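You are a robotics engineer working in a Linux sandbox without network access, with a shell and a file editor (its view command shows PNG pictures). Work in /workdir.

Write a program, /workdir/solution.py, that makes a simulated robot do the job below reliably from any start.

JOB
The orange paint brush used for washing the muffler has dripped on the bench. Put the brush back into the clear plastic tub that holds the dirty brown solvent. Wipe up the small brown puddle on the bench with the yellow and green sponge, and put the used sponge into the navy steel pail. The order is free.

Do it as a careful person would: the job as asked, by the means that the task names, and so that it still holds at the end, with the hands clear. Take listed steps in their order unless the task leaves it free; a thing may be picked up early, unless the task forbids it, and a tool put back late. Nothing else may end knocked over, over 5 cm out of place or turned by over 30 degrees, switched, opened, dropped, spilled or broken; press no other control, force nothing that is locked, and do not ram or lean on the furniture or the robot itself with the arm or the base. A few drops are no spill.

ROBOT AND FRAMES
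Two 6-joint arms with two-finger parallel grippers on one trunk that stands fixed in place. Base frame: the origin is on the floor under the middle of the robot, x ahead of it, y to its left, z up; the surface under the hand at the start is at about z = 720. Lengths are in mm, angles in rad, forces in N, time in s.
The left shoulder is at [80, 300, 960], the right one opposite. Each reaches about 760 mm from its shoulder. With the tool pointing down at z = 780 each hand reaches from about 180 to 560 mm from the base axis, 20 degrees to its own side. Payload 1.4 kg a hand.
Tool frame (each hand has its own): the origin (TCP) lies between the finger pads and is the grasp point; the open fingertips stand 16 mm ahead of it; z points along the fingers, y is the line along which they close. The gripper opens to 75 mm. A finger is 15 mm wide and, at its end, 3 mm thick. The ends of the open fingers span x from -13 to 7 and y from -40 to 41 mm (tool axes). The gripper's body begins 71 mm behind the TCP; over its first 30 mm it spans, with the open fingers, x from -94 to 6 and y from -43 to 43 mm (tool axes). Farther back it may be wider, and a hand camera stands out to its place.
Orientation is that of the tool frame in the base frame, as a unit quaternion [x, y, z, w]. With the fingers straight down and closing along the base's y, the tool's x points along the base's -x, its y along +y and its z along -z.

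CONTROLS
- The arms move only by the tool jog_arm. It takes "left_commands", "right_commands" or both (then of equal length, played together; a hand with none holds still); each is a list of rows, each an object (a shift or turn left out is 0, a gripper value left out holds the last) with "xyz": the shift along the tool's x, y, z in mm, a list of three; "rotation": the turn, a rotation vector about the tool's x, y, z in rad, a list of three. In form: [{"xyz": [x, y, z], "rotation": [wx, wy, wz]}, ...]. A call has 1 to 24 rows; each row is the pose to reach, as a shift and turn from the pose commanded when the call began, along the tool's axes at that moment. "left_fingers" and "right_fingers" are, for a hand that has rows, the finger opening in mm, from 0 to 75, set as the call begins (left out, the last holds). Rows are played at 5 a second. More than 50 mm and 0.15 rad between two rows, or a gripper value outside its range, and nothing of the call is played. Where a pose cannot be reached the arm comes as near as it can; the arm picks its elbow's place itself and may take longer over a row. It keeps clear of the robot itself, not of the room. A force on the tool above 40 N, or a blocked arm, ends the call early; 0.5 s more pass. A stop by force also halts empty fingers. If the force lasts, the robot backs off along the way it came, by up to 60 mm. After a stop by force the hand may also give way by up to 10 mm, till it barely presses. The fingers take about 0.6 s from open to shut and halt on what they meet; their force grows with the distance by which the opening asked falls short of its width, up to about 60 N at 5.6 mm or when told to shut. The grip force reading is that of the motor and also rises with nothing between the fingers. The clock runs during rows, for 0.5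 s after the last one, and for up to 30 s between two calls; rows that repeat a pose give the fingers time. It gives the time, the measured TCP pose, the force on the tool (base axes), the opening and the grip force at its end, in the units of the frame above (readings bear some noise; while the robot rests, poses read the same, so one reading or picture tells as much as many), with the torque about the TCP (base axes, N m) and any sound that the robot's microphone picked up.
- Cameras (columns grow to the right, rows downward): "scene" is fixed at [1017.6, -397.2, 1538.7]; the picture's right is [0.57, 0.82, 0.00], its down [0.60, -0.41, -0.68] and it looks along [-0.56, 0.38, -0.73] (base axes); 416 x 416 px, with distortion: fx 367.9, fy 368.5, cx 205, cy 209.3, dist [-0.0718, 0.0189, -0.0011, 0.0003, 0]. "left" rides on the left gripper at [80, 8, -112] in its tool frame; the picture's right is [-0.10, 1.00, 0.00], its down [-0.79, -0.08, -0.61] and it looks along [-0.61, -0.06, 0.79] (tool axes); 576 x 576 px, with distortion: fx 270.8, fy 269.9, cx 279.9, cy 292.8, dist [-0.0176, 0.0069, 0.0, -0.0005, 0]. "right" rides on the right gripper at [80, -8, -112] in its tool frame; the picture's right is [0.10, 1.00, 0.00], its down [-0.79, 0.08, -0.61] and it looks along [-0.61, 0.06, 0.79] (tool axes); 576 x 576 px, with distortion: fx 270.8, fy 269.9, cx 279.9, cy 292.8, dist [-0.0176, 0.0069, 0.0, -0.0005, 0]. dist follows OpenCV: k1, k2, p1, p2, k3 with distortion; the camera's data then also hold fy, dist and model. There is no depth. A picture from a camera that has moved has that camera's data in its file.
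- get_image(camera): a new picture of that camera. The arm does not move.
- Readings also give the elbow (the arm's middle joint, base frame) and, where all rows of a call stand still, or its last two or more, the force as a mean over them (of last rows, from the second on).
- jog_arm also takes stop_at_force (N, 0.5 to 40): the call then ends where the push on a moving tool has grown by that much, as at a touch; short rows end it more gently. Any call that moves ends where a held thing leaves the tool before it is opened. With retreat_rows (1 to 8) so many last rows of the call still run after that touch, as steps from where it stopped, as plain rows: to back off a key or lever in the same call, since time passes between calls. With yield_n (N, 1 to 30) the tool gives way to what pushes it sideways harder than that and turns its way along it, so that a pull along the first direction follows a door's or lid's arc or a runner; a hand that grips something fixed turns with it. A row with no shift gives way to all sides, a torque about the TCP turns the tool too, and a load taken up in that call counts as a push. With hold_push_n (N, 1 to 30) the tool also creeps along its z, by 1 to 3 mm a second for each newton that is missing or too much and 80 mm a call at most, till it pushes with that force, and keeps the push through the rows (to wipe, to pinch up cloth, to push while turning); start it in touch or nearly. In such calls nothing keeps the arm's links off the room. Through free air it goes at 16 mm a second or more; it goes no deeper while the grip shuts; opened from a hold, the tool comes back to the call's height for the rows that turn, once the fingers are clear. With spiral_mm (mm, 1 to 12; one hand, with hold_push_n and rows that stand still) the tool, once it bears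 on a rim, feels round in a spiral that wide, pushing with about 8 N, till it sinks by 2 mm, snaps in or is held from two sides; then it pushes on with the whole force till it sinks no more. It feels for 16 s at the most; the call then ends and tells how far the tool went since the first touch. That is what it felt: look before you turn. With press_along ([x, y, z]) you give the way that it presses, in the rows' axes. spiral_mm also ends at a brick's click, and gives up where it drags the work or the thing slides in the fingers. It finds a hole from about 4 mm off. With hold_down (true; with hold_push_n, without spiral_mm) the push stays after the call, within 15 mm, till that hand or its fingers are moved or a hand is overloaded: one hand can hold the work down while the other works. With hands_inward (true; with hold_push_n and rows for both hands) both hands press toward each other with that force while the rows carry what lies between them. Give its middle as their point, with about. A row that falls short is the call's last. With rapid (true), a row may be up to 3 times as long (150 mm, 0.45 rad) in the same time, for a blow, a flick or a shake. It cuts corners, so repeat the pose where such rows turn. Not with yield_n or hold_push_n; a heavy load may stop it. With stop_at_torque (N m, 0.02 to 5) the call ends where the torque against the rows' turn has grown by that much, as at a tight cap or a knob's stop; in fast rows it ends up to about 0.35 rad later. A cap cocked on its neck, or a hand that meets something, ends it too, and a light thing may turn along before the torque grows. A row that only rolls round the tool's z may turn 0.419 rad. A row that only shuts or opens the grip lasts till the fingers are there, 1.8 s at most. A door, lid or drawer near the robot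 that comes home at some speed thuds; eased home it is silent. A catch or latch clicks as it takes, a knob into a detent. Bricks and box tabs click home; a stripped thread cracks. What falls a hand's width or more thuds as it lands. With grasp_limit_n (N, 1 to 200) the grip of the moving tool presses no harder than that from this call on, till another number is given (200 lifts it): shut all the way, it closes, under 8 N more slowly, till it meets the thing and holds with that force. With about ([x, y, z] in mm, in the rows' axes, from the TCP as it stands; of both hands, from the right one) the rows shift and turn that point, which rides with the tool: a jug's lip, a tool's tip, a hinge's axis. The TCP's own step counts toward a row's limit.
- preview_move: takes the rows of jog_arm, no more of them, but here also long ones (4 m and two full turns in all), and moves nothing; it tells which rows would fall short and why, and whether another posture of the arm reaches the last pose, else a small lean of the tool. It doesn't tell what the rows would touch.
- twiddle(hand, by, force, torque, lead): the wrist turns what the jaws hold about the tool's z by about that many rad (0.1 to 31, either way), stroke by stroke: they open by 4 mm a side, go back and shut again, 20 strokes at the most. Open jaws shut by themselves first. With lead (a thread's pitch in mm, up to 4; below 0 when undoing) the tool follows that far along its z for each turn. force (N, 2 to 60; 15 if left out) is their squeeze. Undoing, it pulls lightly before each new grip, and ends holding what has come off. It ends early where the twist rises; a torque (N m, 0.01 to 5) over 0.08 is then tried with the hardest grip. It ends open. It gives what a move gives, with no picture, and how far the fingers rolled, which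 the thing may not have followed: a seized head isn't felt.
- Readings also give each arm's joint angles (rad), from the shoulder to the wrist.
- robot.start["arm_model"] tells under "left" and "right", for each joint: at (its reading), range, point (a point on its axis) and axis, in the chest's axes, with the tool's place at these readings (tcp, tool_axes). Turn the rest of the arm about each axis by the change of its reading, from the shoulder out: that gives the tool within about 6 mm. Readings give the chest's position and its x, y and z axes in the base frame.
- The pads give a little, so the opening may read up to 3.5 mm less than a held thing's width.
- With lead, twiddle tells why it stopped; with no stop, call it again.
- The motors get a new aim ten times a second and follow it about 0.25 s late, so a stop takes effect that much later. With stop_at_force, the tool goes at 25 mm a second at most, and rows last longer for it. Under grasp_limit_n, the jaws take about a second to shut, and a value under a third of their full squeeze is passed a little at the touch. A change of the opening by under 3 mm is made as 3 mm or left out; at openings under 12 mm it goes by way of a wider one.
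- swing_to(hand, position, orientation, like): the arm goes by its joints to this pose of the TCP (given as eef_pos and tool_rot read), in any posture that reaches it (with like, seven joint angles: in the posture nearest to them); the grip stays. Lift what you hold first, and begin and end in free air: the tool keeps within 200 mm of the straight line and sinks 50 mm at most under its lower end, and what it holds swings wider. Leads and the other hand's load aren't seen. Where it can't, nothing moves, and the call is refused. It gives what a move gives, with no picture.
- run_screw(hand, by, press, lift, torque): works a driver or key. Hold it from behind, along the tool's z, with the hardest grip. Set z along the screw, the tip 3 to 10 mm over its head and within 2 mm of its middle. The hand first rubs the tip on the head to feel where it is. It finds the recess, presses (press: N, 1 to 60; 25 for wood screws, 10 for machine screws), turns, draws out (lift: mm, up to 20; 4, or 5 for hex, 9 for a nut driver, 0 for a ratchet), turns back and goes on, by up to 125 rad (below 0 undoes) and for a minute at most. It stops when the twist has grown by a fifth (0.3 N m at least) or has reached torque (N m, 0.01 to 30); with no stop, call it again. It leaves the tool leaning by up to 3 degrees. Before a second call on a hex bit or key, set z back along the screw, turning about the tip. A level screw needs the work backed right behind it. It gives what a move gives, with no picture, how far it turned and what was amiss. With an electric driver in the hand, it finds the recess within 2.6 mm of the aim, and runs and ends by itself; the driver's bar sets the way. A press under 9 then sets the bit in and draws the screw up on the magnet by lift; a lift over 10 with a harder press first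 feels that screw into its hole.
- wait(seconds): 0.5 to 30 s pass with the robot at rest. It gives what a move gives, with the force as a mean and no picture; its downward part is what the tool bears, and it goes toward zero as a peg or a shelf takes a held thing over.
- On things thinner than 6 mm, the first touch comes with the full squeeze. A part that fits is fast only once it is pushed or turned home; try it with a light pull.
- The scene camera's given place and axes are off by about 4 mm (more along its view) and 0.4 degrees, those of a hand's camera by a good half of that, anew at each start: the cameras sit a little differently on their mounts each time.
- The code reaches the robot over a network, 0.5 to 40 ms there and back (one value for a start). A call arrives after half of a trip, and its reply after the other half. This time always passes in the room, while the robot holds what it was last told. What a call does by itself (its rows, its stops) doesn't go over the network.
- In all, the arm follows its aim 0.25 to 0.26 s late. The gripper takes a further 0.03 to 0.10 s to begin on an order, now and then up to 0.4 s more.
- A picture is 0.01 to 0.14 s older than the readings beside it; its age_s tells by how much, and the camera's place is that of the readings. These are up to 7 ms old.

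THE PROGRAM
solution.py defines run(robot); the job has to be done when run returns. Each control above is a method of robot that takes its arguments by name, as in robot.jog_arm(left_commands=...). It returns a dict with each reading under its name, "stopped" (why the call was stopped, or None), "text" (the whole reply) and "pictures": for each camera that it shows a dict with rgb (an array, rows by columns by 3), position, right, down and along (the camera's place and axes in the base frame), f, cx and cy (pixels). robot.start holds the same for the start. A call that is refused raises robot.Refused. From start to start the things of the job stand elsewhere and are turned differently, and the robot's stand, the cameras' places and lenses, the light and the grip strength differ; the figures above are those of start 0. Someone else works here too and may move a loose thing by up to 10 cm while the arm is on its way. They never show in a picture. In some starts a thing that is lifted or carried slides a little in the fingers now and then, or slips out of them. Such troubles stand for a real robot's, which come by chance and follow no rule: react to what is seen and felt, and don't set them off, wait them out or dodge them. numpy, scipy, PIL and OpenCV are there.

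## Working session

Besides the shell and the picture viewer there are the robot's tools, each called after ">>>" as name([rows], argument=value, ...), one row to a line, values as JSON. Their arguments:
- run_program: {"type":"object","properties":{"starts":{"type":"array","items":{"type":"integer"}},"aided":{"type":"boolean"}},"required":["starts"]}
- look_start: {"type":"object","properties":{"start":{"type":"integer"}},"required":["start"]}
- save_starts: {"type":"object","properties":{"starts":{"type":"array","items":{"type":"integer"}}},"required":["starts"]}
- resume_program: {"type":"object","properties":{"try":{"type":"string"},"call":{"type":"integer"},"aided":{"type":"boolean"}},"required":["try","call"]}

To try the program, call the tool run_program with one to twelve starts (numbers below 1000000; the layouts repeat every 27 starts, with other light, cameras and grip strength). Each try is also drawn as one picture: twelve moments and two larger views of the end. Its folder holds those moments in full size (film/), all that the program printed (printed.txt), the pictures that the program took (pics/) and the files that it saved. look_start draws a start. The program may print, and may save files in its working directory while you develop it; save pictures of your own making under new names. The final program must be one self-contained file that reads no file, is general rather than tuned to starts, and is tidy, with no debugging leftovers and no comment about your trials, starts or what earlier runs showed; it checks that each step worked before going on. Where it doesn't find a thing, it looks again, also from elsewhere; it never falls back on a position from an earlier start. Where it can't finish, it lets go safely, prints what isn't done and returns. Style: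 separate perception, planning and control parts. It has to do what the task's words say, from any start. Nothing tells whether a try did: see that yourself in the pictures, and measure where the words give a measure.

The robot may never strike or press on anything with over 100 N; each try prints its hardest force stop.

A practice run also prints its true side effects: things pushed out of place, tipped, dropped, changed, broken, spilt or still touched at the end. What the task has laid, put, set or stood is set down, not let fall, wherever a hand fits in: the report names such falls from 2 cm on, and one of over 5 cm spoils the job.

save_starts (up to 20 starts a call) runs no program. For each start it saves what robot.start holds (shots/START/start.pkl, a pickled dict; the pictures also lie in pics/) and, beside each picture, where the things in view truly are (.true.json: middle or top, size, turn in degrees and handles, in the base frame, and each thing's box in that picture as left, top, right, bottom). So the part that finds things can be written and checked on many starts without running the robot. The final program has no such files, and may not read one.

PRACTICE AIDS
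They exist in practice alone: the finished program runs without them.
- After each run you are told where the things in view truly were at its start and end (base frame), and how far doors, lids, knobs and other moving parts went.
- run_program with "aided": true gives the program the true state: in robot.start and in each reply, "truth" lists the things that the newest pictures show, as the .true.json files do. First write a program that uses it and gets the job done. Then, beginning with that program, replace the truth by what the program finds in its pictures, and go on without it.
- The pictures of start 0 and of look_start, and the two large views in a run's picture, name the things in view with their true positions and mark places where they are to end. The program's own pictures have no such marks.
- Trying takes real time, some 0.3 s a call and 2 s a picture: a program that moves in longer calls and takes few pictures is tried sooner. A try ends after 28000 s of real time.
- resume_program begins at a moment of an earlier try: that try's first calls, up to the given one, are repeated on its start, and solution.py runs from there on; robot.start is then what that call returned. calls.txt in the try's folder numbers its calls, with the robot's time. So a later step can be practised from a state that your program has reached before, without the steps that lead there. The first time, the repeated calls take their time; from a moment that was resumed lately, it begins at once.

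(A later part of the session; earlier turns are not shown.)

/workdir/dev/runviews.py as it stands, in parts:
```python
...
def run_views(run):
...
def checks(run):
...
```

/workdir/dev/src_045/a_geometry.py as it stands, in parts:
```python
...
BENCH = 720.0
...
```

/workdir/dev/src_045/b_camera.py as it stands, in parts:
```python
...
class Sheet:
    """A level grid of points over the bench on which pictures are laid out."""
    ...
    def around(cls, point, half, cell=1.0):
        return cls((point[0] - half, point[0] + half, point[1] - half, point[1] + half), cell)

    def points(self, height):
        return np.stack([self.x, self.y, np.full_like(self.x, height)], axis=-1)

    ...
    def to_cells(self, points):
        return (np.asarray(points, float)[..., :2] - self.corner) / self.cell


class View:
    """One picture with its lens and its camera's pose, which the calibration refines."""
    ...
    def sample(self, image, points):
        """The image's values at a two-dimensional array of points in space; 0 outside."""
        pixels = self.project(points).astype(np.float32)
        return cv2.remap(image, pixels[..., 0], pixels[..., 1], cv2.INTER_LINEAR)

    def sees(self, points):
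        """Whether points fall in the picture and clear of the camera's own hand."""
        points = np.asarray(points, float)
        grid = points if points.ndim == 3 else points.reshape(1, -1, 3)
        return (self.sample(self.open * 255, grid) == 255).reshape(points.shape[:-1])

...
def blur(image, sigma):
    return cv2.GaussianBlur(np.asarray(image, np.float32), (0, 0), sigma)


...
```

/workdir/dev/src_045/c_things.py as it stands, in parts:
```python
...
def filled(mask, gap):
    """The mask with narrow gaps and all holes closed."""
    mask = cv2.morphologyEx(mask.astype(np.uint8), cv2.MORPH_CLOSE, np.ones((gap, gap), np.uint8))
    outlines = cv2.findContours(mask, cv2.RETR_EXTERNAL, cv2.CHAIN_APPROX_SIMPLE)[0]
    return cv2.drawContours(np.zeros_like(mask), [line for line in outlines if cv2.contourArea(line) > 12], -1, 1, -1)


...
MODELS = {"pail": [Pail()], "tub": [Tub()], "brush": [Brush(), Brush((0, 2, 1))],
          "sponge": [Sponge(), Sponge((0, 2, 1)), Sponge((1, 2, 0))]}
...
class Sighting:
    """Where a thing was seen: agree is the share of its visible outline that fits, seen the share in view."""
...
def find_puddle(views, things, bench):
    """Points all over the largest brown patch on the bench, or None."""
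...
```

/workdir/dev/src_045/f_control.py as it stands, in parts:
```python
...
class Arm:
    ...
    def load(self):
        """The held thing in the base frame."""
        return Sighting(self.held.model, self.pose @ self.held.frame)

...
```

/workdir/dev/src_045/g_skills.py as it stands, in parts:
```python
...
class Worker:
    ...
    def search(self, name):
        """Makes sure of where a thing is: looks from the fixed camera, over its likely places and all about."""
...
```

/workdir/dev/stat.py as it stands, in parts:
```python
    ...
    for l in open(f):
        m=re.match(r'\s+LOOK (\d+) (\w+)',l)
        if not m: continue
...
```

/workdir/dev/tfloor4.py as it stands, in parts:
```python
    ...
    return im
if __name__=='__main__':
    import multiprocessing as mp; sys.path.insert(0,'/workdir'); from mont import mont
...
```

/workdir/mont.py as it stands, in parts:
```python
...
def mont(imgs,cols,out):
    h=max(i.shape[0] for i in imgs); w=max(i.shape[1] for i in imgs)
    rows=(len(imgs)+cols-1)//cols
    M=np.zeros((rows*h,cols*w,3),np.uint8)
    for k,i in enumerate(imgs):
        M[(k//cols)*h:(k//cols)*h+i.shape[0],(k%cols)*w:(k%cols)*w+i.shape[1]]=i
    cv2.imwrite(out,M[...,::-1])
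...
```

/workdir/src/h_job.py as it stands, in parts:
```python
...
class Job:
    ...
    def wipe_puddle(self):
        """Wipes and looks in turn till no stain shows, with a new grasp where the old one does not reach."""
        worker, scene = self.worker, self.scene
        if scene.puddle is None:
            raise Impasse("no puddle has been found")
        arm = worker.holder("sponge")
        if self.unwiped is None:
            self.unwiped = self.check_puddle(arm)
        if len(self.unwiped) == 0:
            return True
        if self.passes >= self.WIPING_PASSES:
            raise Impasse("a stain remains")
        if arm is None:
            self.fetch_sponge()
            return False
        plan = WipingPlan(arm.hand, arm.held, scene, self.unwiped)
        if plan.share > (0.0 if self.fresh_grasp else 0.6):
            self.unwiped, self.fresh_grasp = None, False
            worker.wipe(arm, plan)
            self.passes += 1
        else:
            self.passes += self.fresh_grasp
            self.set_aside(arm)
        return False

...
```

View /workdir/v/a.png

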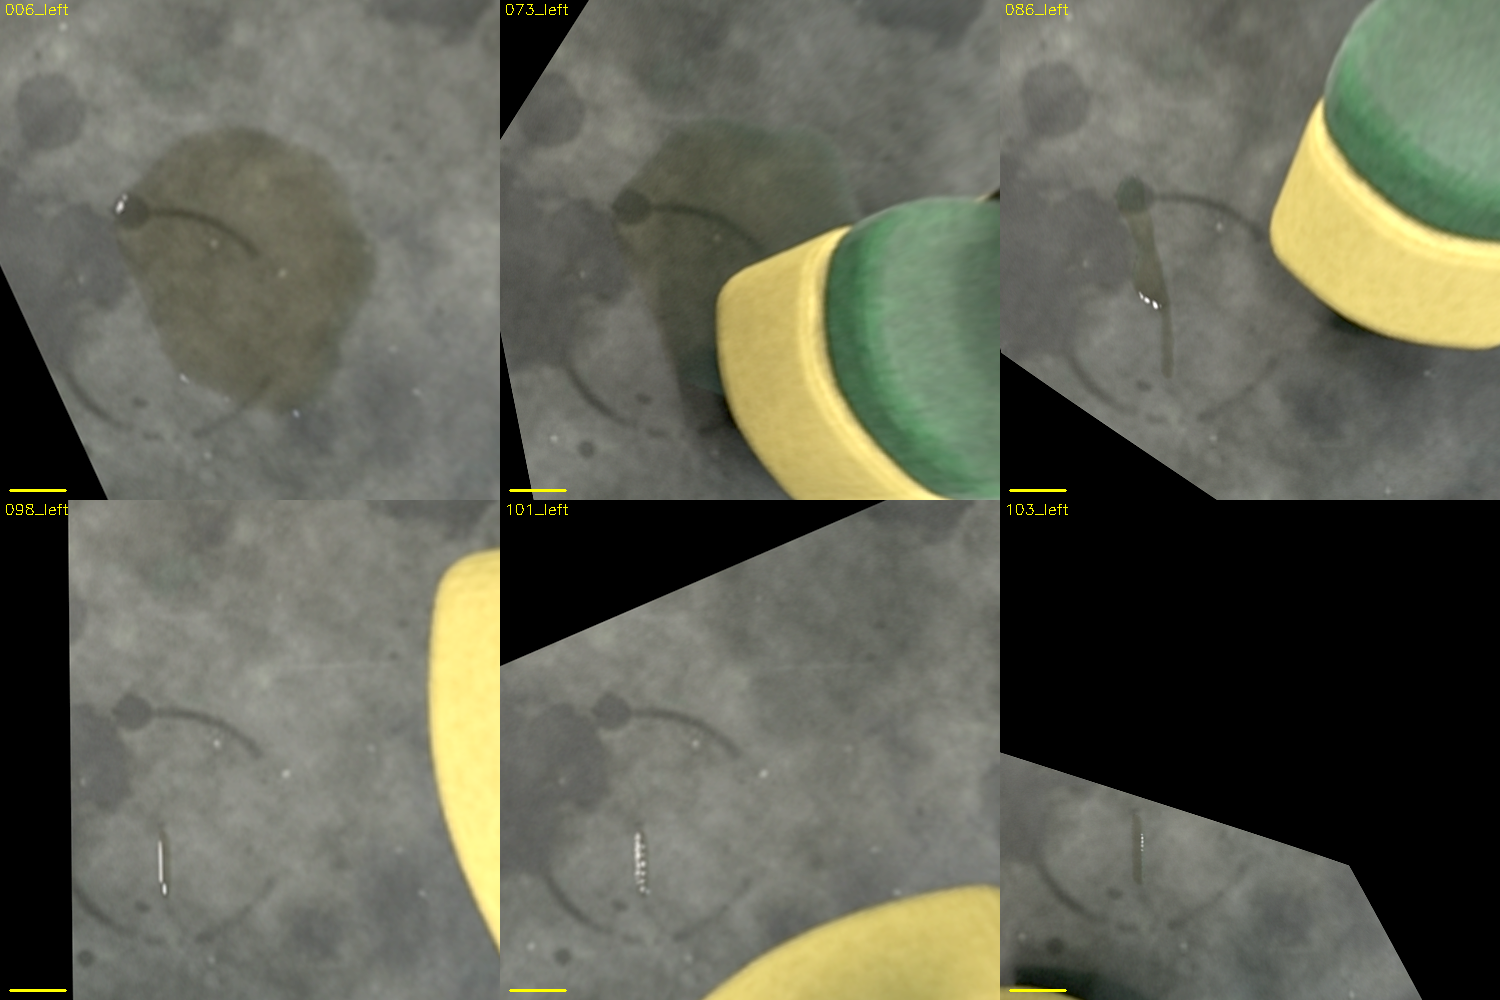

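```bash
cd /workdir && grep -n "class WipingPlan" -B25 -A110 src/e_tasks.py; sed -n '55,110p' runs/047_start108018/calls.txt | tr '\n' ';'
```

```text
282-def plan_drag(sponge, scene):
283-    """The move that slides the sponge to where it is easier to grasp, even if it ends a little off that place."""
284-    outline = box_balls(-sponge.size / 2, sponge.size / 2, 20.0)
285-    obstacles = scene.obstacles("sponge")
286-    snug = min(14.0, clearance(moved(sponge.frame, outline), obstacles) - 2.0)
287-    options = []
288-    for hand, swerve, length in itertools.product(HANDS, np.radians(range(-180, 180, 15)), (35, 50, 65, 85, 110)):
289-        way = -length * heading(bearing(hand, sponge.place) + swerve)
290-        path = [moved(shifted(sponge.frame, way * share), outline) for share in (0.3, 0.65, 1.0)]
291-        if min(clearance(balls, obstacles) for balls in path) > snug and scene.bench.margin(path[-1]).min() > 15.0:
292-            far = np.linalg.norm((sponge.place + way - arm_base(hand))[:2])
293-            options.append((swerve ** 2 + (far + length) / 100, hand, way))
294-    best, least, hardness = None, math.inf, sponge_hardness(sponge, scene)
295-    for cost, hand, way in sorted(options, key=lambda option: option[0]):
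296-        limit = min(least, cost + hardness)
297-        move = drag_move(hand, sponge, way, obstacles) if cost < limit else None
298-        for yaw in yaw_of(sponge.frame) + np.arange(4) * math.pi / 2:
299-            if move is not None and cost < limit:
300-                end = Sighting(sponge.model, shifted(sponge.frame, way + 14.0 * heading(yaw)))
301-                cost += min(sponge_hardness(end, scene), 14.0) / 4
302-        if move is not None and cost < limit:
303-            best, least = move, cost
304-    return best
305-
306-
307:class WipingPlan:
308-    """Strokes that lead a held sponge over as much of the puddle as there is room for."""
309-
310-    LANES, SPOTS = np.arange(-72.0, 73.0, 6.0), np.arange(-80.0, 81.0, 8.0)
311-    MARGIN, SOFTNESS, SPARE, SHORTEST = 11.0, 7.0, 10.0, 5
312-
313-    def __init__(self, hand, held, scene, puddle):
314-        self.hand, self.held, self.middle = hand, held, puddle.mean(axis=0)
315-        self.shape, self.obstacles = HandShape(hand, 45.0, held), scene.obstacles("sponge", hollow="tub")
316-        self.shape.load[:, 3] = -self.SOFTNESS
317-        self.rooms, self.strokes = {}, []
318-        left = puddle - self.middle
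319-        while len(left) > 0 and len(self.strokes) < 5:
320-            stroke, worth = self._best_stroke(left)
321-            if stroke is None:
322-                break
323-            self.strokes.append(stroke)
324-            left = left[worth == 0]
325-        self.left, self.share = left + self.middle, 1.0 - len(left) / len(puddle)
326-
327-    def is_free(self, stroke, scene):
328-        obstacles = scene.obstacles("sponge", hollow="tub")
329-        return all(self.shape.room(between(stroke.tool, stroke.path[0], share), obstacles, 0.0) > 3.0
330-                   for share in (0.0, 0.5, 1.0))
331-
332-    def _tool(self, yaw, lane, spot):
333-        return flat_pose(*self.middle, yaw, self.held.model.rest) @ pose((lane, spot, 0.0)) @ inverse(self.held.frame)
334-
335-    def _room(self, *place):
336-        if place not in self.rooms:
337-            self.rooms[place] = self.shape.room(self._tool(*place), self.obstacles, self.SPARE)
338-        return self.rooms[place]
339-
340-    def _worth(self, points, lane, low, high):
341-        """How surely a stroke wipes each point: not at all close to the sponge's edge, fully well inside it."""
342-        depth = -rectangle_distance(points - (lane, (low + high) / 2), (self.held.size[0] / 2, (high - low) / 2 + 22.0))
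343-        return np.where(depth > 7.0, np.minimum(0.5 + depth / 50.0, 1.0), 0.0)
344-
345-    def _best_stroke(self, points):
346-        options = []
347-        for yaw in np.radians(range(0, 360, 15)):
348-            local = points @ turn("z", yaw)[:2, :2]
349-            centre, half = (local[:, 1].max() + local[:, 1].min()) / 2, max(np.ptp(local[:, 1]) / 2, 36.0)
350-            spots = self.SPOTS[np.abs(self.SPOTS - centre) <= half + 16.0]
351-            twisted = 0.02 * abs(solve_joints(self.hand, self._tool(yaw, 0.0, 0.0))[0][5])
352-            for lane in self.LANES:
353-                hope = self._worth(local, lane, -200.0, 200.0).mean() * (1.0 - twisted)
354-                options.append((hope, twisted, yaw, lane, spots, local, centre, half))
355-        best, best_worth, most = None, None, 0.02
356-        for hope, twisted, yaw, lane, spots, local, centre, half in sorted(options, key=lambda option: -option[0]):
357-            if hope <= most + 0.01:
358-                break
359-            runs = itertools.groupby(spots, lambda spot: self._room(yaw, lane, spot) > self.MARGIN)
360-            run = max((list(run) for free, run in runs if free), key=len, default=[])
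361-            while len(run) > 9 and max(centre - run[0], run[-1] - centre) > half:
362-                run.pop(0 if centre - run[0] > run[-1] - centre else -1)
363-            if len(run) >= self.SHORTEST:
364-                worth = self._worth(local, lane, run[0], run[-1])
365-                merit = worth.mean() * (1.0 - twisted) * min(1.0, 0.8 + len(run) / 45)
366-                stroke = self._stroke(yaw, lane, (run[0], run[-1])) if merit > most else None
367-                if stroke is not None:
368-                    best, best_worth, most = stroke, worth, merit
369-        return best, best_worth
370-
371-    def _stroke(self, yaw, lane, ends):
372-        """The stroke from its roomier end; where that is tight, the hand comes down from above the tub's rim."""
373-        start, end = sorted(ends, key=lambda spot: -self._room(yaw, lane, spot))
374-        tool = self._tool(yaw, lane, start)
375-        rise = STRAIGHT_DOWN if self._room(yaw, lane, start) > 24.0 else TUB_SIZE[2] + 14.0
376-        if not can_set_down(self.shape, tool, self.obstacles, self.MARGIN - 3.0, rise, self.SPARE):
377-            return None
378-        return Move(self.hand, tool, None, rise, [self._tool(yaw, lane, end)])
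379-
380-
381-def sponge_for_wiping(sponge, scene, puddle):
382-    """The grasp of either hand that best joins ease with a free run over the puddle, or None."""
383-    best, least, tried = None, math.inf, set()
384-    for grasp in heapq.merge(*(wiping_grasps(hand, sponge, scene) for hand in HANDS), key=cost_of):
385-        if best is not None and grasp.cost > min(least - 0.5, HARD_GRASP + 1.0):
386-            break
387-        frame = grasp.held.frame
388-        kind = grasp.hand, round(frame[0, 3] / 15.0), round(frame[2, 0] / frame[0, 0] / 0.17)
389-        if kind not in tried:
390-            tried.add(kind)
391-            cost = grasp.cost + 60.0 * (1.0 - WipingPlan(grasp.hand, grasp.held, scene, puddle).share)
392-            if cost < least:
393-                best, least = grasp, cost
394-    return best
395-
396-
397-def plan_lowering(hand, held, scene):
398-    """The move down into the pail; its cost is how far the sponge is then from lying on the pail's floor."""
399-    pail = scene.things["pail"]
400-    wall, shape = Drum(pail.frame, hollow=True), HandShape(hand, FULL_OPENING, held)
401-    obstacles = scene.obstacles("sponge", hollow="pail")
402-    options = []
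403-    for roll, lean, tip, back in itertools.product(range(-100, 101, 20), range(-5, 26, 5), (0, -8), range(20, 51, 5)):
404-        axes = leaning_out(hand, pail.place, math.radians(lean), math.radians(roll)) @ turn("y", -math.radians(tip))
405-        tool = pose(pail.place + UP * 400.0 - axes @ (-back, 0.0, -60.0), axes)
406-        load = moved(tool, shape.load)
407-        if np.linalg.norm(load[:, :2] - pail.place[:2], axis=1).max() > PAIL_RADIUS - 11.0:
408-            continue
409-        to_rim = wall.headroom(moved(tool, np.vstack([shape.fingers, shape.body])), 6.0)
410-        bottom = shifted(tool, -UP * min(to_rim, load[:, 2].min() - BENCH - PAIL_FLOOR))
411-        fall = (bottom @ held.frame)[2, 3] - held.model.rest - PAIL_FLOOR
412-        if fall < MOST_FALL and reach(hand, bottom) is not None:
413-            options.append((fall + abs(roll) / 60 + abs(tip) / 4, fall, bottom))
414-    axis = np.cross(heading(bearing(hand, pail.place)), UP)
415-    for _, fall, bottom in sorted(options, key=lambda option: option[0])[:60]:
416-        rise = BENCH + PAIL_HEIGHT + 22.0 - shape.tips(bottom)[:, 2].min()
417-        pivot = apply(bottom, (-20.0, 0.0, -10.0))
55 81.7 s jog_arm;56 83.6 s jog_arm;57 83.6 s get_image;58 88.8 s jog_arm;59 88.8 s get_image;60 90.4 s jog_arm;61 92.1 s jog_arm;62 94.6 s jog_arm;63 95.9 s jog_arm;64 98.8 s jog_arm;65 99.9 s jog_arm;66 100.8 s jog_arm;67 102.8 s jog_arm;68 105.5 s jog_arm;69 105.5 s get_image;70 107.4 s jog_arm;71 108.9 s jog_arm;72 111.0 s jog_arm;73 112.5 s jog_arm;74 115.2 s jog_arm;75 116.3 s jog_arm;76 117.4 s jog_arm;77 119.5 s jog_arm;78 123.1 s jog_arm;79 123.1 s get_image;80 127.2 s jog_arm;81 127.2 s get_image;82 130.9 s jog_arm;83 130.9 s get_image;84 132.6 s jog_arm;85 134.1 s jog_arm;86 135.4 s jog_arm;87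 137.3 s jog_arm;88 141.6 s jog_arm;89 143.1 s jog_arm;90 144.0 s jog_arm;91 145.3 s jog_arm;92 145.3 s get_image;93 149.9 s jog_arm;94 151.4 s jog_arm;95 154.5 s jog_arm;96 154.5 s get_image;97 156.4 s jog_arm;98 156.4 s get_image;99 159.0 s jog_arm;100 160.2 s jog_arm;101 164.9 s jog_arm;102 166.0 s jog_arm;103 167.3 s jog_arm;104 169.4 s jog_arm;105 170.7 s jog_arm;106 170.7 s get_image;107 173.1 s jog_arm;108 176.1 s jog_arm;109 176.1 s get_image;110 177.3 s jog_arm;
```

```bash
cd /workdir; ls -t dev | head -50; ls *.py; cat dev/dbg.py; cat dev/fk.sh
```

```text
solution_046.py
tpail.py
vend.py
src_045
src_044
tfollow.py
tfloor4.py
tfloor3.py
src_043
floor.pkl
tfloor2.py
tfloor.py
tany3.py
tmask.py
dbg.py
src_040
exp_drop2.py
slips.py
tany.py
tpale.py
tany2.py
src_038
drags.py
exp_drag.py
fake.py
exp_drop.py
tedge.py
exp_grip.py
src_035
tdrag4.py
src_034
tdrag3.py
fk.sh
lay.py
tshade3.py
tshade2.py
shade1.pkl
shade0.pkl
tshade.py
t10803.py
tpush.py
exp_hook.py
tdrag2.py
src_031
tspare.py
runscene.py
exp_head.py
unused.py
src_023
defl.npy
mont.py
pm.py
pn.py
solution.py
tabl.py


import pickle,traceback,time as _time
np.set_printoptions(precision=1,suppress=True,linewidth=250)
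def say(*a):
    with open('log.txt','a') as f: print(*a,file=f)
_T={'t':0,'pics':0,'calls':0,'truth':{}}
def _conv(t):
    n=t['name']
    for k in ('sponge','brush','tub','pail'):
        if k in n: return k
_play=Arm.play
def play(A,poses,**o):
    t0=_time.time()
    try: _play(A,poses,**o)
    finally:
        r=A.reading;h=A.hand; _T['t']=r.get('time',0)
        who=[f.name for f in traceback.extract_stack()[-5:-1]]
        say('   ',h[0],'t%.1f'%r.get('time',0),'>'.join(who),'n%d'%len(poses),'R%.1f'%(_time.time()-t0),'pos',A.pose[:3,3],'err',A.pose[:3,3]-A.aim[:3,3],'F',r[h+'_wrist_force'],'w',r[h+'_width'],'g',r[h+'_grip_force'],(r['stopped'] or '')[:150],[l for l in r['text'].split('\n') if not l.startswith(('time:','left_','right_','chest','stopped','truth')) and 'joints allow' not in l] or '')
Arm.play=play
class _Robot:
    def __init__(s,r): s.r=r
    def __getattr__(s,k): return getattr(s.r,k)
    def jog_arm(s,**k):
        r=s.r.jog_arm(**k)
        if r['stopped']:
            h='left' if 'left_commands' in k else 'right'; say('  STOP',r['stopped'][:80],'t',r['time'],'w',r[h+'_width'],'g',r[h+'_grip_force']); _T.setdefault('sb',[]).append('STOP w%.0f'%r[h+'_width'])
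        return r
    def get_image(s,camera):
        t0=_time.time(); r=s.r.get_image(camera=camera); _T['pics']+=1; _T['gi']=_time.time()-t0
        _T['truth']={_conv(t):t for t in r.get('truth',[]) if _conv(t)}
        return r
def _d(s): return '%s y%.0f a%.2f s%.2f e%.1f'%(s.place,np.degrees(yaw_of(s.frame)),s.agree,s.seen,s.error)
_look=Lookout.look
def look(L,camera):
    if _T['pics']>170: raise RuntimeError('CAP')
    t0=_time.time(); v=_look(L,camera); T=_T['truth']; A=L.arms.get(camera)
    say('  LOOK',_T['pics'],camera,'R%.1f/%.1f'%(_T['gi'],_time.time()-t0),' | '.join(n+' '+_d(s)+(' d%s'%(s.place[:2]-T[n]['centre'][:2]) if n in T else '') for n,s in v.found.items()))
    if A is not None and A.held is not None:
        n=A.held.model.name; f=A.held.frame
        say('      held',n,f[:3,3],'pitch %.1f'%np.degrees(np.arcsin(f[2,0])),'load',A.load.place,'truth',{k:x for k,x in T.get(n,{}).items() if k in('centre','yaw','tilt','size')})
    v.truth=T
    return v
Lookout.look=look
def _trace(C,names):
    for n in names:
        def w(f,n=n):
            def g(*a,**k):
                say('>>',n,*[x for x in a[1:] if isinstance(x,str)],'t%.0f'%_T['t'])
                try: r=f(*a,**k)
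                except Exception as e:
                    say('<<',n,'EXC',type(e).__name__,e)
                    if C is Job: _T.setdefault('sb',[]).append(str(e)[:70])
                    raise
                if C is Job: say('<<',n,r)
                return r
            return g
        setattr(C,n,w(getattr(C,n)))
_trace(Job,['survey','return_brush','wipe_puddle','bin_sponge','restore_pail','clear_hands'])
_trace(Worker,['take','lay','drag_sponge','wipe','lean_brush','move_pail','lower_sponge'])
def _res(name,fmt):
    f=globals()[name]
    def g(*a,**k):
        r=f(*a,**k); say('  =',name,fmt(r,*a)); return r
    globals()[name]=g
_res('find_anyhow',lambda r,*a:r and (_d(r),'pitch %.0f'%np.degrees(np.arcsin(r.frame[2,0])),_T['truth'].get(a[0])))
_res('puddle_remains',lambda r,*a:None if r is None else len(r))
_res('find_puddle',lambda r,*a:None if r is None else (len(r),r.mean(0),np.ptp(r,axis=0)))
_res('sponge_in_pail',lambda r,*a:r)
_wp=WipingPlan.__init__
def _wi(P,*a):
    _wp(P,*a)
    if traceback.extract_stack()[-2].name=="wipe_puddle": say("  = wiping",len(a[3]),"share %.2f"%P.share,[round(np.linalg.norm((m.tool-m.path[0])[:3,3])) for m in P.strokes])
WipingPlan.__init__=_wi
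_ci=Worker.close_in
def close_in(W,name,plan):
    def p():
        t=_time.time(); m=plan(); say('  plan',name,m and (m.hand,m.tool[:3,3],'lean %.0f'%np.degrees(np.arccos(min(1,-m.tool[2,2]))),'cost %.1f'%m.cost),'%.1fs'%(_time.time()-t)); return m
    r=_ci(W,name,p); say('  = drift',W.lookout.drift(r[0].hand)[:2]); return r
Worker.close_in=close_in
_run=run
def run(robot):
    t=_time.time(); J=[]; _init=Job.__init__
    def init(s,r): J.append(s); _init(s,r)
    Job.__init__=init
    try: _run(_Robot(robot))
    finally:
        print('t%.0f real%.0f pics%d'%(_T['t'],_time.time()-t,_T['pics']),sorted({x:_T.get('sb',[]).count(x) for x in _T.get('sb',[])}.items()) or '')
        V=J[0].lookout.views
        pickle.dump([dict(camera=v.camera,pose=v.pose,given=v.given,lens=v.lens,distortion=v.distortion,focal=v.focal,joints=v.joints,open=np.packbits(v.open),truth=getattr(v,'truth',{}),found={n:s.frame for n,s in v.found.items()}) for v in V],open('views.pkl','wb'))
#!/bin/bash
# fk.sh FIRST LAST OUT : each seed with a time limit, two at a time
cd /workdir; seq $1 $2 | OMP_NUM_THREADS=1 xargs -P2 -I{} sh -c 'timeout 100 python3 dev/fake.py {} {} || echo {} TIMEOUT' > $3 2>&1
```

```bash
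cd /workdir && cat src/b_camera.py; sed -n 1,75p src/c_things.py; grep -n "STAINED" src/*.py
```

```text
# ======================================================================================
# Perception: pictures and calibration
# ======================================================================================

WORK_AREA = (220.0, 900.0, -500.0, 440.0)


class Sheet:
    """A level grid of points over the bench on which pictures are laid out."""

    def __init__(self, area=WORK_AREA, cell=1.0):
        self.corner, self.cell = np.array([area[0], area[2]]), cell
        self.x, self.y = np.meshgrid(np.arange(area[0], area[1], cell), np.arange(area[2], area[3], cell))

    @classmethod
    def around(cls, point, half, cell=1.0):
        return cls((point[0] - half, point[0] + half, point[1] - half, point[1] + half), cell)

    def points(self, height):
        return np.stack([self.x, self.y, np.full_like(self.x, height)], axis=-1)

    def to_bench(self, cells):
        return self.corner + np.asarray(cells, float) * self.cell

    def to_cells(self, points):
        return (np.asarray(points, float)[..., :2] - self.corner) / self.cell


class View:
    """One picture with its lens and its camera's pose, which the calibration refines."""

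    def __init__(self, camera, picture):
        self.camera = camera
        self.rgb = np.ascontiguousarray(picture["rgb"], dtype=np.uint8)
        u, _, v = np.linalg.svd(np.array([picture["right"], picture["down"], picture["along"]], float).T)
        self.given = pose(picture["position"], u @ v)
        self.pose = self.given
        self.focal = float(picture["f"])
        self.lens = np.array([[self.focal, 0, picture["cx"]],
                              [0, picture.get("fy", self.focal), picture["cy"]], [0, 0, 1]], float)
        self.distortion = np.array(picture.get("dist", np.zeros(5)), float)
        self.open = np.ones(self.rgb.shape[:2], np.uint8)
        self.joints, self.colours, self.masks, self.found = None, None, {}, {}

    @property
    def position(self):
        return self.pose[:3, 3]

    def project(self, points):
        local = (np.asarray(points, float) - self.position) @ self.pose[:3, :3]
        depth = np.maximum(local[..., 2], 1e-3)
        x, y = np.clip(local[..., 0] / depth, -1.6, 1.6), np.clip(local[..., 1] / depth, -1.6, 1.6)
        k1, k2, p1, p2, k3 = self.distortion
        r = x * x + y * y
        radial = 1 + r * (k1 + r * (k2 + r * k3))
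        column = self.lens[0, 0] * (x * radial + 2 * p1 * x * y + p2 * (r + 2 * x * x)) + self.lens[0, 2]
        row = self.lens[1, 1] * (y * radial + p1 * (r + 2 * y * y) + 2 * p2 * x * y) + self.lens[1, 2]
        return np.where(local[..., 2:] > 1.0, np.stack([column, row], axis=-1), -1000.0)

    def rays(self, pixels):
        """The directions of pixels in the camera's axes."""
        flat = cv2.undistortPoints(np.array(pixels, float).reshape(-1, 1, 2), self.lens, self.distortion)
        return np.c_[flat.reshape(-1, 2), np.ones(len(flat))]

    def land(self, rays, height):
        """Where rays meet the level plane at that height."""
        directions = rays @ self.pose[:3, :3].T
        return self.position + directions * ((height - self.position[2]) / np.minimum(directions[:, 2:], -1e-3))

    def sample(self, image, points):
        """The image's values at a two-dimensional array of points in space; 0 outside."""
        pixels = self.project(points).astype(np.float32)
        return cv2.remap(image, pixels[..., 0], pixels[..., 1], cv2.INTER_LINEAR)

    def sees(self, points):
        """Whether points fall in the picture and clear of the camera's own hand."""
        points = np.asarray(points, float)
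        grid = points if points.ndim == 3 else points.reshape(1, -1, 3)
        return (self.sample(self.open * 255, grid) == 255).reshape(points.shape[:-1])

    def footprint(self, points):
        """The length that one pixel covers on a level surface at these points."""
        offset = np.asarray(points, float) - self.position
        return np.sum(offset ** 2, axis=-1) / (self.focal * np.maximum(-offset[..., 2], 1.0))

    def hide(self, points, grow=3):
        """Marks the outline of a convex body as hidden."""
        local = (points - self.position) @ self.pose[:3, :3]
        pixels = self.project(points[local[:, 2] > 5.0])
        if len(pixels) >= 3:
            hull = cv2.convexHull(pixels.astype(np.int32))
            cv2.fillConvexPoly(self.open, hull, 0)
            cv2.polylines(self.open, [hull], True, 0, 2 * grow)

    def hide_balls(self, balls):
        """Marks balls (x, y, z, radius) as hidden."""
        depths = (balls[:, :3] - self.position) @ self.pose[:3, 2]
        for pixel, depth, radius in zip(self.project(balls[:, :3]), depths, balls[:, 3]):
            if depth > 40.0:
                cv2.circle(self.open, (int(pixel[0]), int(pixel[1])), int(self.focal * (radius + 8.0) / depth), 0, -1)


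def blur(image, sigma):
    return cv2.GaussianBlur(np.asarray(image, np.float32), (0, 0), sigma)


def masked_blur(image, mask, sigma):
    return blur(image * mask, sigma) / (blur(mask, sigma) + 1e-6)


class Calibration:
    """Fits the arms' joint offsets and the cameras' mounts so that all pictures agree on the bench's marks."""

    HAND_SPREAD = np.r_[np.radians([1.5, 0.8, 1.2, 1.5, 1.5, 1.5]), 2.5, 2.5, 3.0, np.radians([0.3] * 3)]
    SCENE_SPREAD = np.r_[4.0, 4.0, 8.0, np.radians([0.4] * 3)]
    HAND_PLAY = np.r_[1.2, 1.2, 1.2, np.radians([0.25] * 3)]
    SCENE_PLAY = np.r_[0.05, 0.05, 0.05, np.radians([0.005] * 3)]
    SLOTS = {"left": slice(0, 12), "right": slice(12, 24), "scene": slice(24, 30)}
    PARTNERS, LEAST_BASELINE = 7, 120.0

    def __init__(self, mounts):
        self.mounts = mounts
        self.spread = np.r_[self.HAND_SPREAD, self.HAND_SPREAD, self.SCENE_SPREAD]
        self.errors = np.zeros(len(self.spread))
        self.views, self.marks, self.pairs = [], [], []
        self.sheet = Sheet(cell=1.25)
        self.sift = cv2.SIFT_create(1200, contrastThreshold=0.02)

    def joint_offsets(self, hand):
        return self.errors[self.SLOTS[hand]][:6]

    def true_pose(self, hand, read):
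        return tool_pose(hand, solve_joints(hand, read)[0] + self.joint_offsets(hand))

    def read_pose(self, hand, true):
        return tool_pose(hand, solve_joints(hand, true)[0] - self.joint_offsets(hand))

    def camera_mount(self, hand):
        return self.mounts[hand] @ twist(self.errors[self.SLOTS[hand]][6:])

    def predict(self, view, errors=None):
        own = (self.errors if errors is None else errors)[self.SLOTS[view.camera]]
        if view.camera == "scene":
            return view.given @ twist(own)
        return tool_pose(view.camera, view.joints + own[:6]) @ self.mounts[view.camera] @ twist(own[6:])

    def add(self, view):
        """Pairs a view with others taken from far enough away that marks on the floor cannot pass for the bench's."""
        marks = self._find_marks(view)
        if marks is None:
            return
        found = [(index, self._match(view, marks, index)) for index, other in enumerate(self.views)
                 if np.linalg.norm((view.position - other.position)[:2]) > self.LEAST_BASELINE]
        found = sorted((item for item in found if item[1] is not None),
                       key=lambda item: (self.views[item[0]].camera != "scene", -len(item[1][0])))
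        for other, (mine, theirs) in found[:self.PARTNERS]:
            self.pairs.append((len(self.views), other, marks[0][mine], self.marks[other][0][theirs]))
        self.views.append(view)
        self.marks.append(marks)

    def _find_marks(self, view):
        points = self.sheet.points(BENCH)
        usable = view.sees(points) & (view.footprint(points) < 5.0)
        usable = cv2.erode(usable.astype(np.uint8), np.ones((7, 7), np.uint8))
        grey = cv2.cvtColor(view.rgb, cv2.COLOR_RGB2GRAY).astype(np.float32)
        shade = blur(np.log(view.sample(blur(grey, 0.6), points) + 8.0), 0.8)
        detail = np.clip(128 + 500 * (shade - masked_blur(shade, usable, 12)) * usable, 0, 255).astype(np.uint8)
        spots = {}
        for spot in self.sift.detect(detail, usable):
            spot.angle = 0.0
            spots[spot.pt] = spot
        if len(spots) < 12:
            return None
        spots, looks = self.sift.compute(detail, list(spots.values()))
        places = self.sheet.to_bench([spot.pt for spot in spots])
        return view.rays(view.project(np.c_[places, np.full(len(places), BENCH)])), looks

    def _match(self, view, marks, other):
        here = view.land(marks[0], BENCH)[:, :2]
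        there = self.views[other].land(self.marks[other][0], BENCH)[:, :2]
        a, b = marks[1], self.marks[other][1]
        unlike = np.sum(a * a, axis=1)[:, None] + np.sum(b * b, axis=1) - 2 * a @ b.T
        apart = np.sum(here ** 2, axis=1)[:, None] + np.sum(there ** 2, axis=1) - 2 * here @ there.T
        unlike[apart > 70.0 ** 2] = 1e8
        best, second = np.partition(unlike, 1, axis=1)[:, :2].T
        mine = np.flatnonzero((best < 0.64 * second) & (best < 330.0 ** 2))
        if len(mine) < 12:
            return None
        theirs = np.argmin(unlike[mine], axis=1)
        _, agree = cv2.findHomography(here[mine], there[theirs], cv2.RANSAC, 2.0)
        if agree is None or agree.sum() < 12:
            return None
        keep = np.flatnonzero(agree)
        keep = keep[::len(keep) // 60 + 1]
        return mine[keep], theirs[keep]

    @staticmethod
    def _landing(view, rays):
        """Where rays meet the bench, how that changes with the camera's pose, and its blur."""
        points = view.land(rays, BENCH)
        arms = points - view.position
        axes = view.pose[:3, :3].T
        motion = np.concatenate([np.broadcast_to(axes, (len(arms), 3, 3)), np.cross(axes, arms[:, None])], axis=1)
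        slide = motion[..., :2] - motion[..., 2:] * (arms[:, :2] / arms[:, 2:])[:, None]
        return points[:, :2], slide.transpose(0, 2, 1), view.footprint(points)

    def solve(self, rounds=7):
        shared = len(self.errors)
        size = shared + 6 * len(self.views)
        block = [np.arange(6) + shared + 6 * index for index in range(len(self.views))]
        for left_over in reversed(range(rounds)):
            normal, gradient = np.zeros((size, size)), np.zeros(size)

            def account(columns, slopes, misfit):
                normal[np.ix_(columns, columns)] += slopes.T @ slopes
                gradient[columns] += slopes.T @ misfit

            account(np.arange(shared), np.diag(1 / self.spread), self.errors / self.spread)
            for view, columns in zip(self.views, block):
                play = self.SCENE_PLAY if view.camera == "scene" else self.HAND_PLAY
                own = np.arange(shared)[self.SLOTS[view.camera]]
                expected = self.predict(view)
                slopes = np.array([difference(expected, self.predict(view, self.errors + nudge)) / nudge.sum()
                                   for nudge in np.diag(self.spread * 0.05)[own]]).T
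                account(np.r_[own, columns], np.c_[-slopes, np.eye(6)] / play[:, None],
                        difference(expected, view.pose) / play)
            tolerance = max(1.0, 2.5 ** (left_over - 2))
            for a, b, rays_a, rays_b in self.pairs:
                place_a, slope_a, blur_a = self._landing(self.views[a], rays_a)
                place_b, slope_b, blur_b = self._landing(self.views[b], rays_b)
                noise = 0.5 + 0.4 * np.hypot(blur_a, blur_b)
                gap = np.linalg.norm(place_a - place_b, axis=1) / (noise * tolerance)
                weight = 1 / (noise * np.sqrt(1 + gap ** 2))
                slopes = np.concatenate([slope_a, -slope_b], axis=2) * weight[:, None, None]
                account(np.r_[block[a], block[b]], slopes.reshape(-1, 12),
                        ((place_a - place_b) * weight[:, None]).ravel())
            step = -np.linalg.solve(normal, gradient)
            self.errors = self.errors + step[:shared]
            for view, columns in zip(self.views, block):
                view.pose = view.pose @ twist(step[columns])


def hide_own_hand(view, tool, width):
    for side in (1, -1):
        view.hide(apply(tool, finger_corners(side, width)), grow=6)
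    view.hide(apply(tool, box_corners((-94, -46, -101), (6, 46, -65))), grow=7)
    view.hide(apply(tool, box_corners((-75, -35, -200), (-10, 35, -90))), grow=9)


# ======================================================================================
# Perception: finding the things by their colours and outlines
# ======================================================================================

class Colours:
    """How much redder, bluer and lighter than the bench each pixel is, on a log scale."""

    def __init__(self, view):
        levels = np.log(blur(view.rgb, 0.7) + 6.0)
        middle = Sheet((370.0, 800.0, -350.0, 270.0), 8.0).points(BENCH)
        seen = view.sees(middle)
        bench = view.sample(levels, middle)[seen] if seen.sum() > 200 else levels[view.open > 0]
        plain = np.median(bench - bench[:, 1:2], axis=0)
        near_plain = np.abs(bench - bench[:, 1:2] - plain).sum(axis=1) < 0.15
        levels = levels - np.median(bench[near_plain] if near_plain.any() else bench, axis=0)
        self.red, self.blue = levels[..., 0] - levels[..., 1], levels[..., 2] - levels[..., 1]
        self.light = levels.mean(axis=2)


def filled(mask, gap):
    """The mask with narrow gaps and all holes closed."""
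    mask = cv2.morphologyEx(mask.astype(np.uint8), cv2.MORPH_CLOSE, np.ones((gap, gap), np.uint8))
    outlines = cv2.findContours(mask, cv2.RETR_EXTERNAL, cv2.CHAIN_APPROX_SIMPLE)[0]
    return cv2.drawContours(np.zeros_like(mask), [line for line in outlines if cv2.contourArea(line) > 12], -1, 1, -1)


def hull_outline(corners, eye, count=72):
    """Points along the outline that a convex body shows to an eye."""
    along = corners.mean(axis=0) - eye
    across = np.linalg.svd(along[None])[2][1:]
    flat = (corners - eye) @ across.T / np.maximum((corners - eye) @ along, 1.0)[:, None]
    order = cv2.convexHull((flat * 1e5).astype(np.float32), returnPoints=False).ravel()
    order = np.r_[order, order[0]]
    run = np.r_[0, np.cumsum(np.linalg.norm(np.diff(flat[order], axis=0), axis=1))]
    spots = np.linspace(0, run[-1], count, endpoint=False)
    return np.array([np.interp(spots, run, corners[order, axis]) for axis in range(3)]).T


def rounded_box(length, width, low, high, corner):
    x, y = length / 2, width / 2
    ring = [(sx * a, sy * b) for sx in (1, -1) for sy in (1, -1) for a, b in ((x, y - corner), (x - corner, y))]
    return np.array([(a, b, z) for a, b in ring for z in (low, high)])


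class Model:
    """A thing's look. Its frame's origin rests at the height rest; turns are the ways that its patch may lie."""

    name, size, corners, rest, turns = "", None, None, BENCH, (0.0, math.pi / 2)
    least_seen = 0.68

    def outline(self, eye):
        return hull_outline(self.corners, eye)

    @staticmethod
    def edged(mask, colours):
        """The mask on whose edge the outline is to lie."""
        return mask

    def support(self, view, frame, outline):
        """How well the model's colour fills its outline."""
        inner = np.vstack([outline * share + outline.mean(axis=0) * (1 - share) for share in (0.4, 0.8)])
        seen = view.sees(inner)
        filling = view.sample(painted(view, self)[0], inner[None])[0] > 0
        return min(1.0, 0.25 + (np.sum(filling & seen) + 0.5) / (np.sum(seen) + 1.0))


class Sponge(Model):
    name = "sponge"

    def __init__(self, order=(0, 1, 2)):
        self.size = SPONGE_SIZE[list(order)]
        self.rest = BENCH + self.size[2] / 2
        self.corners = rounded_box(*self.size[:2], -self.size[2] / 2, self.size[2] / 2, 2.0)

    @staticmethod
src/c_things.py:169:STAINED = 0.07
src/c_things.py:403:    mask = cv2.morphologyEx(((brown > STAINED) & (counts >= 2) & on_bench).astype(np.uint8),
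src/c_things.py:420:    stained = (brown > STAINED) & (counts > 0) & (cv2.dilate(place, np.ones((21, 21), np.uint8)) > 0)
```

```bash
cd /workdir && cat dev/runscene.py; cat dev/tpale.py | head -40; ls runs/045_start81013; grep -n "puddle_remains\|= wiping\|find_puddle" -B3 runs/045_start81013/log.txt | cut -c1-170; ls runs/*/views.pkl | sed 's/runs\///; s/_.*//' | uniq -c
```

```text
exec(open('/workdir/dev/scenes.py').read())
def run_scene(run,upto,s):
    V=pickle.load(open(glob.glob('/workdir/runs/'+run.replace('_','_start'))[0]+'/views.pkl','rb'))
    S=scene_of(108+s%27); S.lost=set()
    for v in V[:upto+3]:
        for n,f in v['found'].items():
            if v['camera']!='scene' or n=='pail': S.things[n]=Sighting(MODELS[n][0],f)
    return S
import os
exec(open('/workdir/dev/runviews.py').read())
def share(m,view,frame,kind):
    head=np.array([(x,y,3.0) for x in range(28,70,6) for y in (-6,0,6)])[:,m.order]
    P=np.array([apply(frame,head+(0,b,0)) for b in (0,-30,30)]); seen=view.sees(P[0]); L=view.sample(colours_of(view).light,P)
    pale={'abs':L[0]>.15,'min':L[0]>L[1:].min(0)+.15,'min25':L[0]>L[1:].min(0)+.25,'mean':L[0]>L[1:].mean(0)+.15,'max':L[0]>L[1:].max(0)+.1}[kind]
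    return (np.sum(pale&seen)+.7)/(np.sum(seen)+1) if seen.sum()>10 else np.nan
K=['abs','min','min25','mean','max']; R={}
runs=sorted(d.split('/')[-1].replace('_start','_') for d in glob.glob('/workdir/runs/03[3-9]_*') if os.path.exists(d+'/views.pkl'))
for r in runs[::2]+['039_18915','035_16223']:
    try: V=run_views(r)
    except Exception as e: continue
    for v in V[:60]:
        t=v.truth.get('brush')
        if not t: continue
        edge=45<t.get('tilt',0)<135; m=MODELS['brush'][edge]; z=t['centre'][2]
        if z>780: continue
        slant=0 if z<742 else .35
        T=pose(t['centre'],turn('z',np.radians(t['yaw']))@turn('y',slant))
        f=fit_outline(m,[v],T,np.array([30,30,.01,1e-4,1e-4,.3]))
        if f is None or f.seen<.7 or f.agree<.5 or np.linalg.norm(f.place-T[:3,3])>25: continue
        rev=f.frame@pose((-74,0,0),turn('z',np.pi))
        R.setdefault((v.camera=='scene',edge,slant>0),[]).append([[share(m,v,F,k) for k in K] for F in (f.frame,rev)])
for k,a in sorted(R.items()):
    a=np.array(a); print('scene,edge,tub',k,len(a))
    for i,n in enumerate(K): print('   ',n.ljust(6),'true',np.nanpercentile(a[:,0,i],[2,10,50]),'rev',np.nanpercentile(a[:,1,i],[50,90,98]),'wrong',np.mean(a[:,1,i]>a[:,0,i]-.1).round(3))
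calls.txt
film
film.png
log.txt
pics
printed.txt
solution.py
views.pkl
13-  LOOK 5 right R6.6/7.0 pail [ 665.  -203.9  720. ] y140 a1.00 s0.47 e4.7 | tub [481.2 182.4 720. ] y71 a1.00 s0.38 e2.9 | brush [ 429.  -374.1  726. ] y125 a0.97 s1.0
14-    r t22.9 survey>view_from>travel>swing n9 R10.7 pos [381.7 -62.  925.8] err [ 1.7 -2.  -4.2] F [3.9, 1.5, 0.2] w 75.0 g 0.0  
15-  LOOK 6 right R3.8/4.3 pail [ 664.8 -205.8  720. ] y138 a0.94 s0.38 e4.8 | tub [478.8 182.6 720. ] y70 a0.97 s0.56 e5.3 | sponge [620.3 121.6 736. ] y113 a0.99 s0.51 
16:  = find_puddle (1721, array([481.1, -14.1]), array([ 88., 100.]))
--
161-      held sponge [-13.7  -0.   17.6] pitch -39.7 load [612.2 125.7 759.1] truth {}
162-<< wipe_puddle False
163->> wipe_puddle t168
164:  = wiping 1721 share 1.00 [88, 64, 64]
--
226-    l t233.0 views_of>view_from>travel>swing n6 R7.4 pos [455.1 -42.3 879.4] err [-1.5  0.5 -7.8] F [3.7, -2.6, -0.6] w 40.5 g 7.8  
227-  LOOK 59 left R2.6/3.4 pail [ 659.  -198.8  720. ] y127 a0.99 s0.41 e5.5
228-      held sponge [-13.7  -0.   17.6] pitch -39.7 load [463.6 -58.4 866.5] truth {}
229:  = puddle_remains 0
      9 011
      9 012
      9 013
      1 016
      4 017
      4 019
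      6 020
      9 021
      9 022
      9 023
      9 025
      7 031
      6 032
     10 033
     12 034
      4 035
      3 036
      2 037
     12 038
     12 039
     12 040
     12 041
     12 042
     12 043
     12 044
     12 045
```

```bash
cd /workdir && cat dev/runviews.py; cat > dev/trem.py <<'E'
import os,re
exec(open('/workdir/dev/runviews.py').read())
out=[]
for d in sorted(glob.glob('/workdir/runs/04[0-5]_*')):
    r=d.split('/')[-1].replace('_start','_')
    L=open(d+'/log.txt').read().split('\n'); last=0; looks=[]; checks=[]; first_pud=None; hand=[]
    for l in L:
        m=re.match(r'\s+LOOK (\d+) (\w+)',l)
        if m:
            last=int(m[1])
            if m[2]!='scene': hand.append(last)
        if '= find_puddle (' in l: first_pud=last
        if l.startswith('<< wipe ') or l.startswith('>> wipe_puddle'): hand=[]
        m=re.search(r'= puddle_remains (\d+)',l)
        if m: checks.append((list(hand),int(m[1])))
    if not checks: continue
    V=run_views(r)
    S=V[:first_pud+3]
    things={}
    for v in S:
        for n,f in v.found.items(): things[n]=f if isinstance(f,Sighting) else Sighting(MODELS[n][0],f)
    class B:
        def margin(s,p): return np.where((p[:,0]>330)&(p[:,0]<700)&(abs(p[:,1])<250),10.,-10.)
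    pud=find_puddle(S,list(things.values()),B())
    if pud is None: print(r,'no puddle'); continue
    for k,(idx,n) in enumerate(checks):
        th={}
        for v in V[:idx[-1]+3]:
            for nm,f in v.found.items(): th[nm]=f if isinstance(f,Sighting) else Sighting(MODELS[nm][0],f)
        th.pop('sponge',None); th.pop('brush',None)
        vs=[V[i+2] for i in idx]
        for v in vs: v.colours=None; v.masks={}; v.found={}; v.truth={}
        out.append(dict(run=r,k=k,n=n,views=[v.__dict__ for v in vs],pud=pud,things={a:b.frame for a,b in th.items()}))
    print(r,checks,len(pud),flush=True)
pickle.dump(out,open('/workdir/dev/rem.pkl','wb'))
E
timeout 560 python dev/trem.py
```

```text
import sys; sys.path.insert(0,'/workdir/dev'); from data import *; exec(load('abcde'))
np.set_printoptions(precision=2,suppress=True,linewidth=200)
def run_views(run):
    d=glob.glob(f'/workdir/runs/{run.replace("_","_start")}')[0]
    fs=sorted(glob.glob(d+'/pics/*.png'),key=lambda f:int(f.split('/')[-1].split('_')[0])); D=pickle.load(open(d+'/views.pkl','rb')); V=[]
    for i,x in enumerate(D):
        f=fs[i] if i>2 else [g for g in fs[:3] if x['camera'] in g.split('/')[-1]][0]
        v=View.__new__(View); v.__dict__.update(x); v.rgb=np.ascontiguousarray(cv2.imread(f)[...,::-1]); v.open=np.unpackbits(x['open']).reshape(v.rgb.shape[:2]); v.colours=None; v.masks={}
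        v.found={n:Sighting(MODELS[n][0],f) for n,f in v.found.items()}
        V.append(v)
    return V
def checks(run):
    d=glob.glob(f'/workdir/runs/{run.replace("_","_start")}')[0]; out=[]; L=[]
    import re
    for l in open(d+'/log.txt'):
        m=re.match(r'\s+LOOK (\d+) (left|right)',l)
        if m: L.append(int(m[1])+2)
        if l.startswith('>> wipe_puddle'): L=[]
        if '= puddle_remains' in l and 'None' not in l: out.append((L,l.split()[-1]))
    return out
def survey_things(V):
    T={}
    for v in V[:9]:
        if v.camera!='scene': T.update(v.found)
    return T
def puddle_of(V):
    class B: margin=staticmethod(lambda p:np.where((p[:,0]>330)&(p[:,0]<650)&(np.abs(p[:,1])<200),9.,-9.))
    return find_puddle(V[:9],list(survey_things(V).values()),B)
041_54000 [([32, 33], 0)] 1803
041_54001 [([52, 54], 0)] 1780
041_54002 [([43, 45], 0)] 1606
041_54003 [([35, 38], 0)] 1600
041_54004 [([33, 34], 0)] 1716
041_54005 [([35, 36], 0)] 1637
041_54006 [([37, 40], 0)] 1754
041_54007 [([24, 25], 0)] 1749
041_54008 [([45, 48], 38), ([55, 58], 0)] 1719
041_54009 [([53, 55], 0)] 1721
041_54010 [([34, 35], 0)] 1710
041_54011 [([47, 50], 0)] 1787
042_54012 [([33, 34], 0)] 1793
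042_54013 [([45, 48], 0)] 1727
042_54014 [([44, 45], 0)] 1726
042_54015 [([41, 44], 0)] 1737
042_54016 [([30, 33], 0)] 1778
042_54017 [([42, 43], 0)] 1775
042_54018 [([23, 24], 16), ([26, 27], 0)] 1638
042_54019 [([28, 29], 0)] 1735
042_54020 [([33, 34], 0)] 1737
042_54021 [([39, 40], 0)] 1603
042_54022 [([27, 28], 0)] 1796
042_54023 [([37, 38], 0)] 1578
043_54024 [([53, 54], 0)] 1622
043_54025 [([32, 35], 0)] 1750
043_54026 [([59, 60], 0)] 1626
043_81004 [([29, 30], 0)] 1729
043_81007 [([23, 24], 0)] 1753
043_81008 [([52, 55], 0)] 1734
043_81011 [([62, 65], 0)] 1807
043_81014 [([46, 47], 0)] 1752
043_81018 [([24, 25], 0)] 1620
043_81020 [([27, 28], 0)] 1745
043_81021 [([33, 34], 0)] 1609
043_81023 [([29, 30], 0)] 1594
044_81000 [([28, 29], 0)] 1797
044_81001 [([39, 42], 0)] 1783
044_81002 [([39, 41], 0)] 1591
044_81003 [([32, 34], 0)] 1639
044_81005 [([35, 36], 0)] 1626
044_81006 [([38, 41], 0)] 1781
044_81009 [([58, 60], 0)] 1756
044_81010 [([38, 39], 0)] 1741
044_81012 [([33, 34], 0)] 1784
044_81024 [([33, 34], 0)] 1639
044_81025 [([36, 39], 0)] 1754
044_81026 [([27, 28], 0)] 1623
045_108000 [([28, 29], 0)] 1806
045_108002 [([47, 49], 0)] 1594
045_108004 [([28, 29], 0)] 1737
045_108023 [([27, 28], 0)] 1584
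045_108024 [([22, 23], 0)] 1626
045_135024 [([22, 23], 0)] 1633
045_81013 [([56, 59], 0)] 1721
045_81015 [([44, 47], 0)] 1723
045_81016 [([58, 61], 0)] 1777
045_81017 [([43, 44], 0)] 1813
045_81019 [([36, 37], 0)] 1711
045_81022 [([24, 25], 0)] 1768
```

```bash
cd /workdir && cat > dev/trem2.py <<'E'
exec(open('/workdir/dev/runviews.py').read())
sys.path.insert(0,'/workdir'); from mont import mont
D=pickle.load(open('/workdir/dev/rem.pkl','rb'))
def views(d):
    V=[]
    for x in d['views']:
        v=View.__new__(View); v.__dict__.update(x); v.masks={}; V.append(v)
    return V
if __name__=='__main__':
  ims=[]
  for d in D[int(sys.argv[1]):int(sys.argv[2])]:
    V=views(d); sh=Sheet.around(d['pud'].mean(0),70,.7); P=sh.points(BENCH)
    place=np.zeros(sh.x.shape,np.uint8); c=np.clip(np.round(sh.to_cells(d['pud'])).astype(int),0,len(place)-1); place[c[:,1],c[:,0]]=1; place=filled(place,5)
    for v in V:
        im=v.sample(v.rgb,P).astype(np.float32); ok=v.sees(P)
        lab=np.log(im+6); med=np.median(lab[ok],axis=0) if ok.any() else 0; lab-=med; g=lab.mean(2,keepdims=True)
        im=np.clip(130*np.exp(1.3*g+3.5*(blur(lab-g,1.0))),0,255).astype(np.uint8); im[~ok]//=4
        im=np.ascontiguousarray(im); cv2.drawContours(im,cv2.findContours(place,0,1)[0],-1,(0,120,255),1)
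        cv2.putText(im,d['run']+' %d'%d['n'],(3,12),0,.4,(255,255,0),1); ims.append(im[:200,:200])
  mont(ims,8,'/workdir/v/a.png')
E
python dev/trem2.py 0 32 && cp v/a.png v/b.png && python dev/trem2.py 32 64
```

```text
(no output)
```

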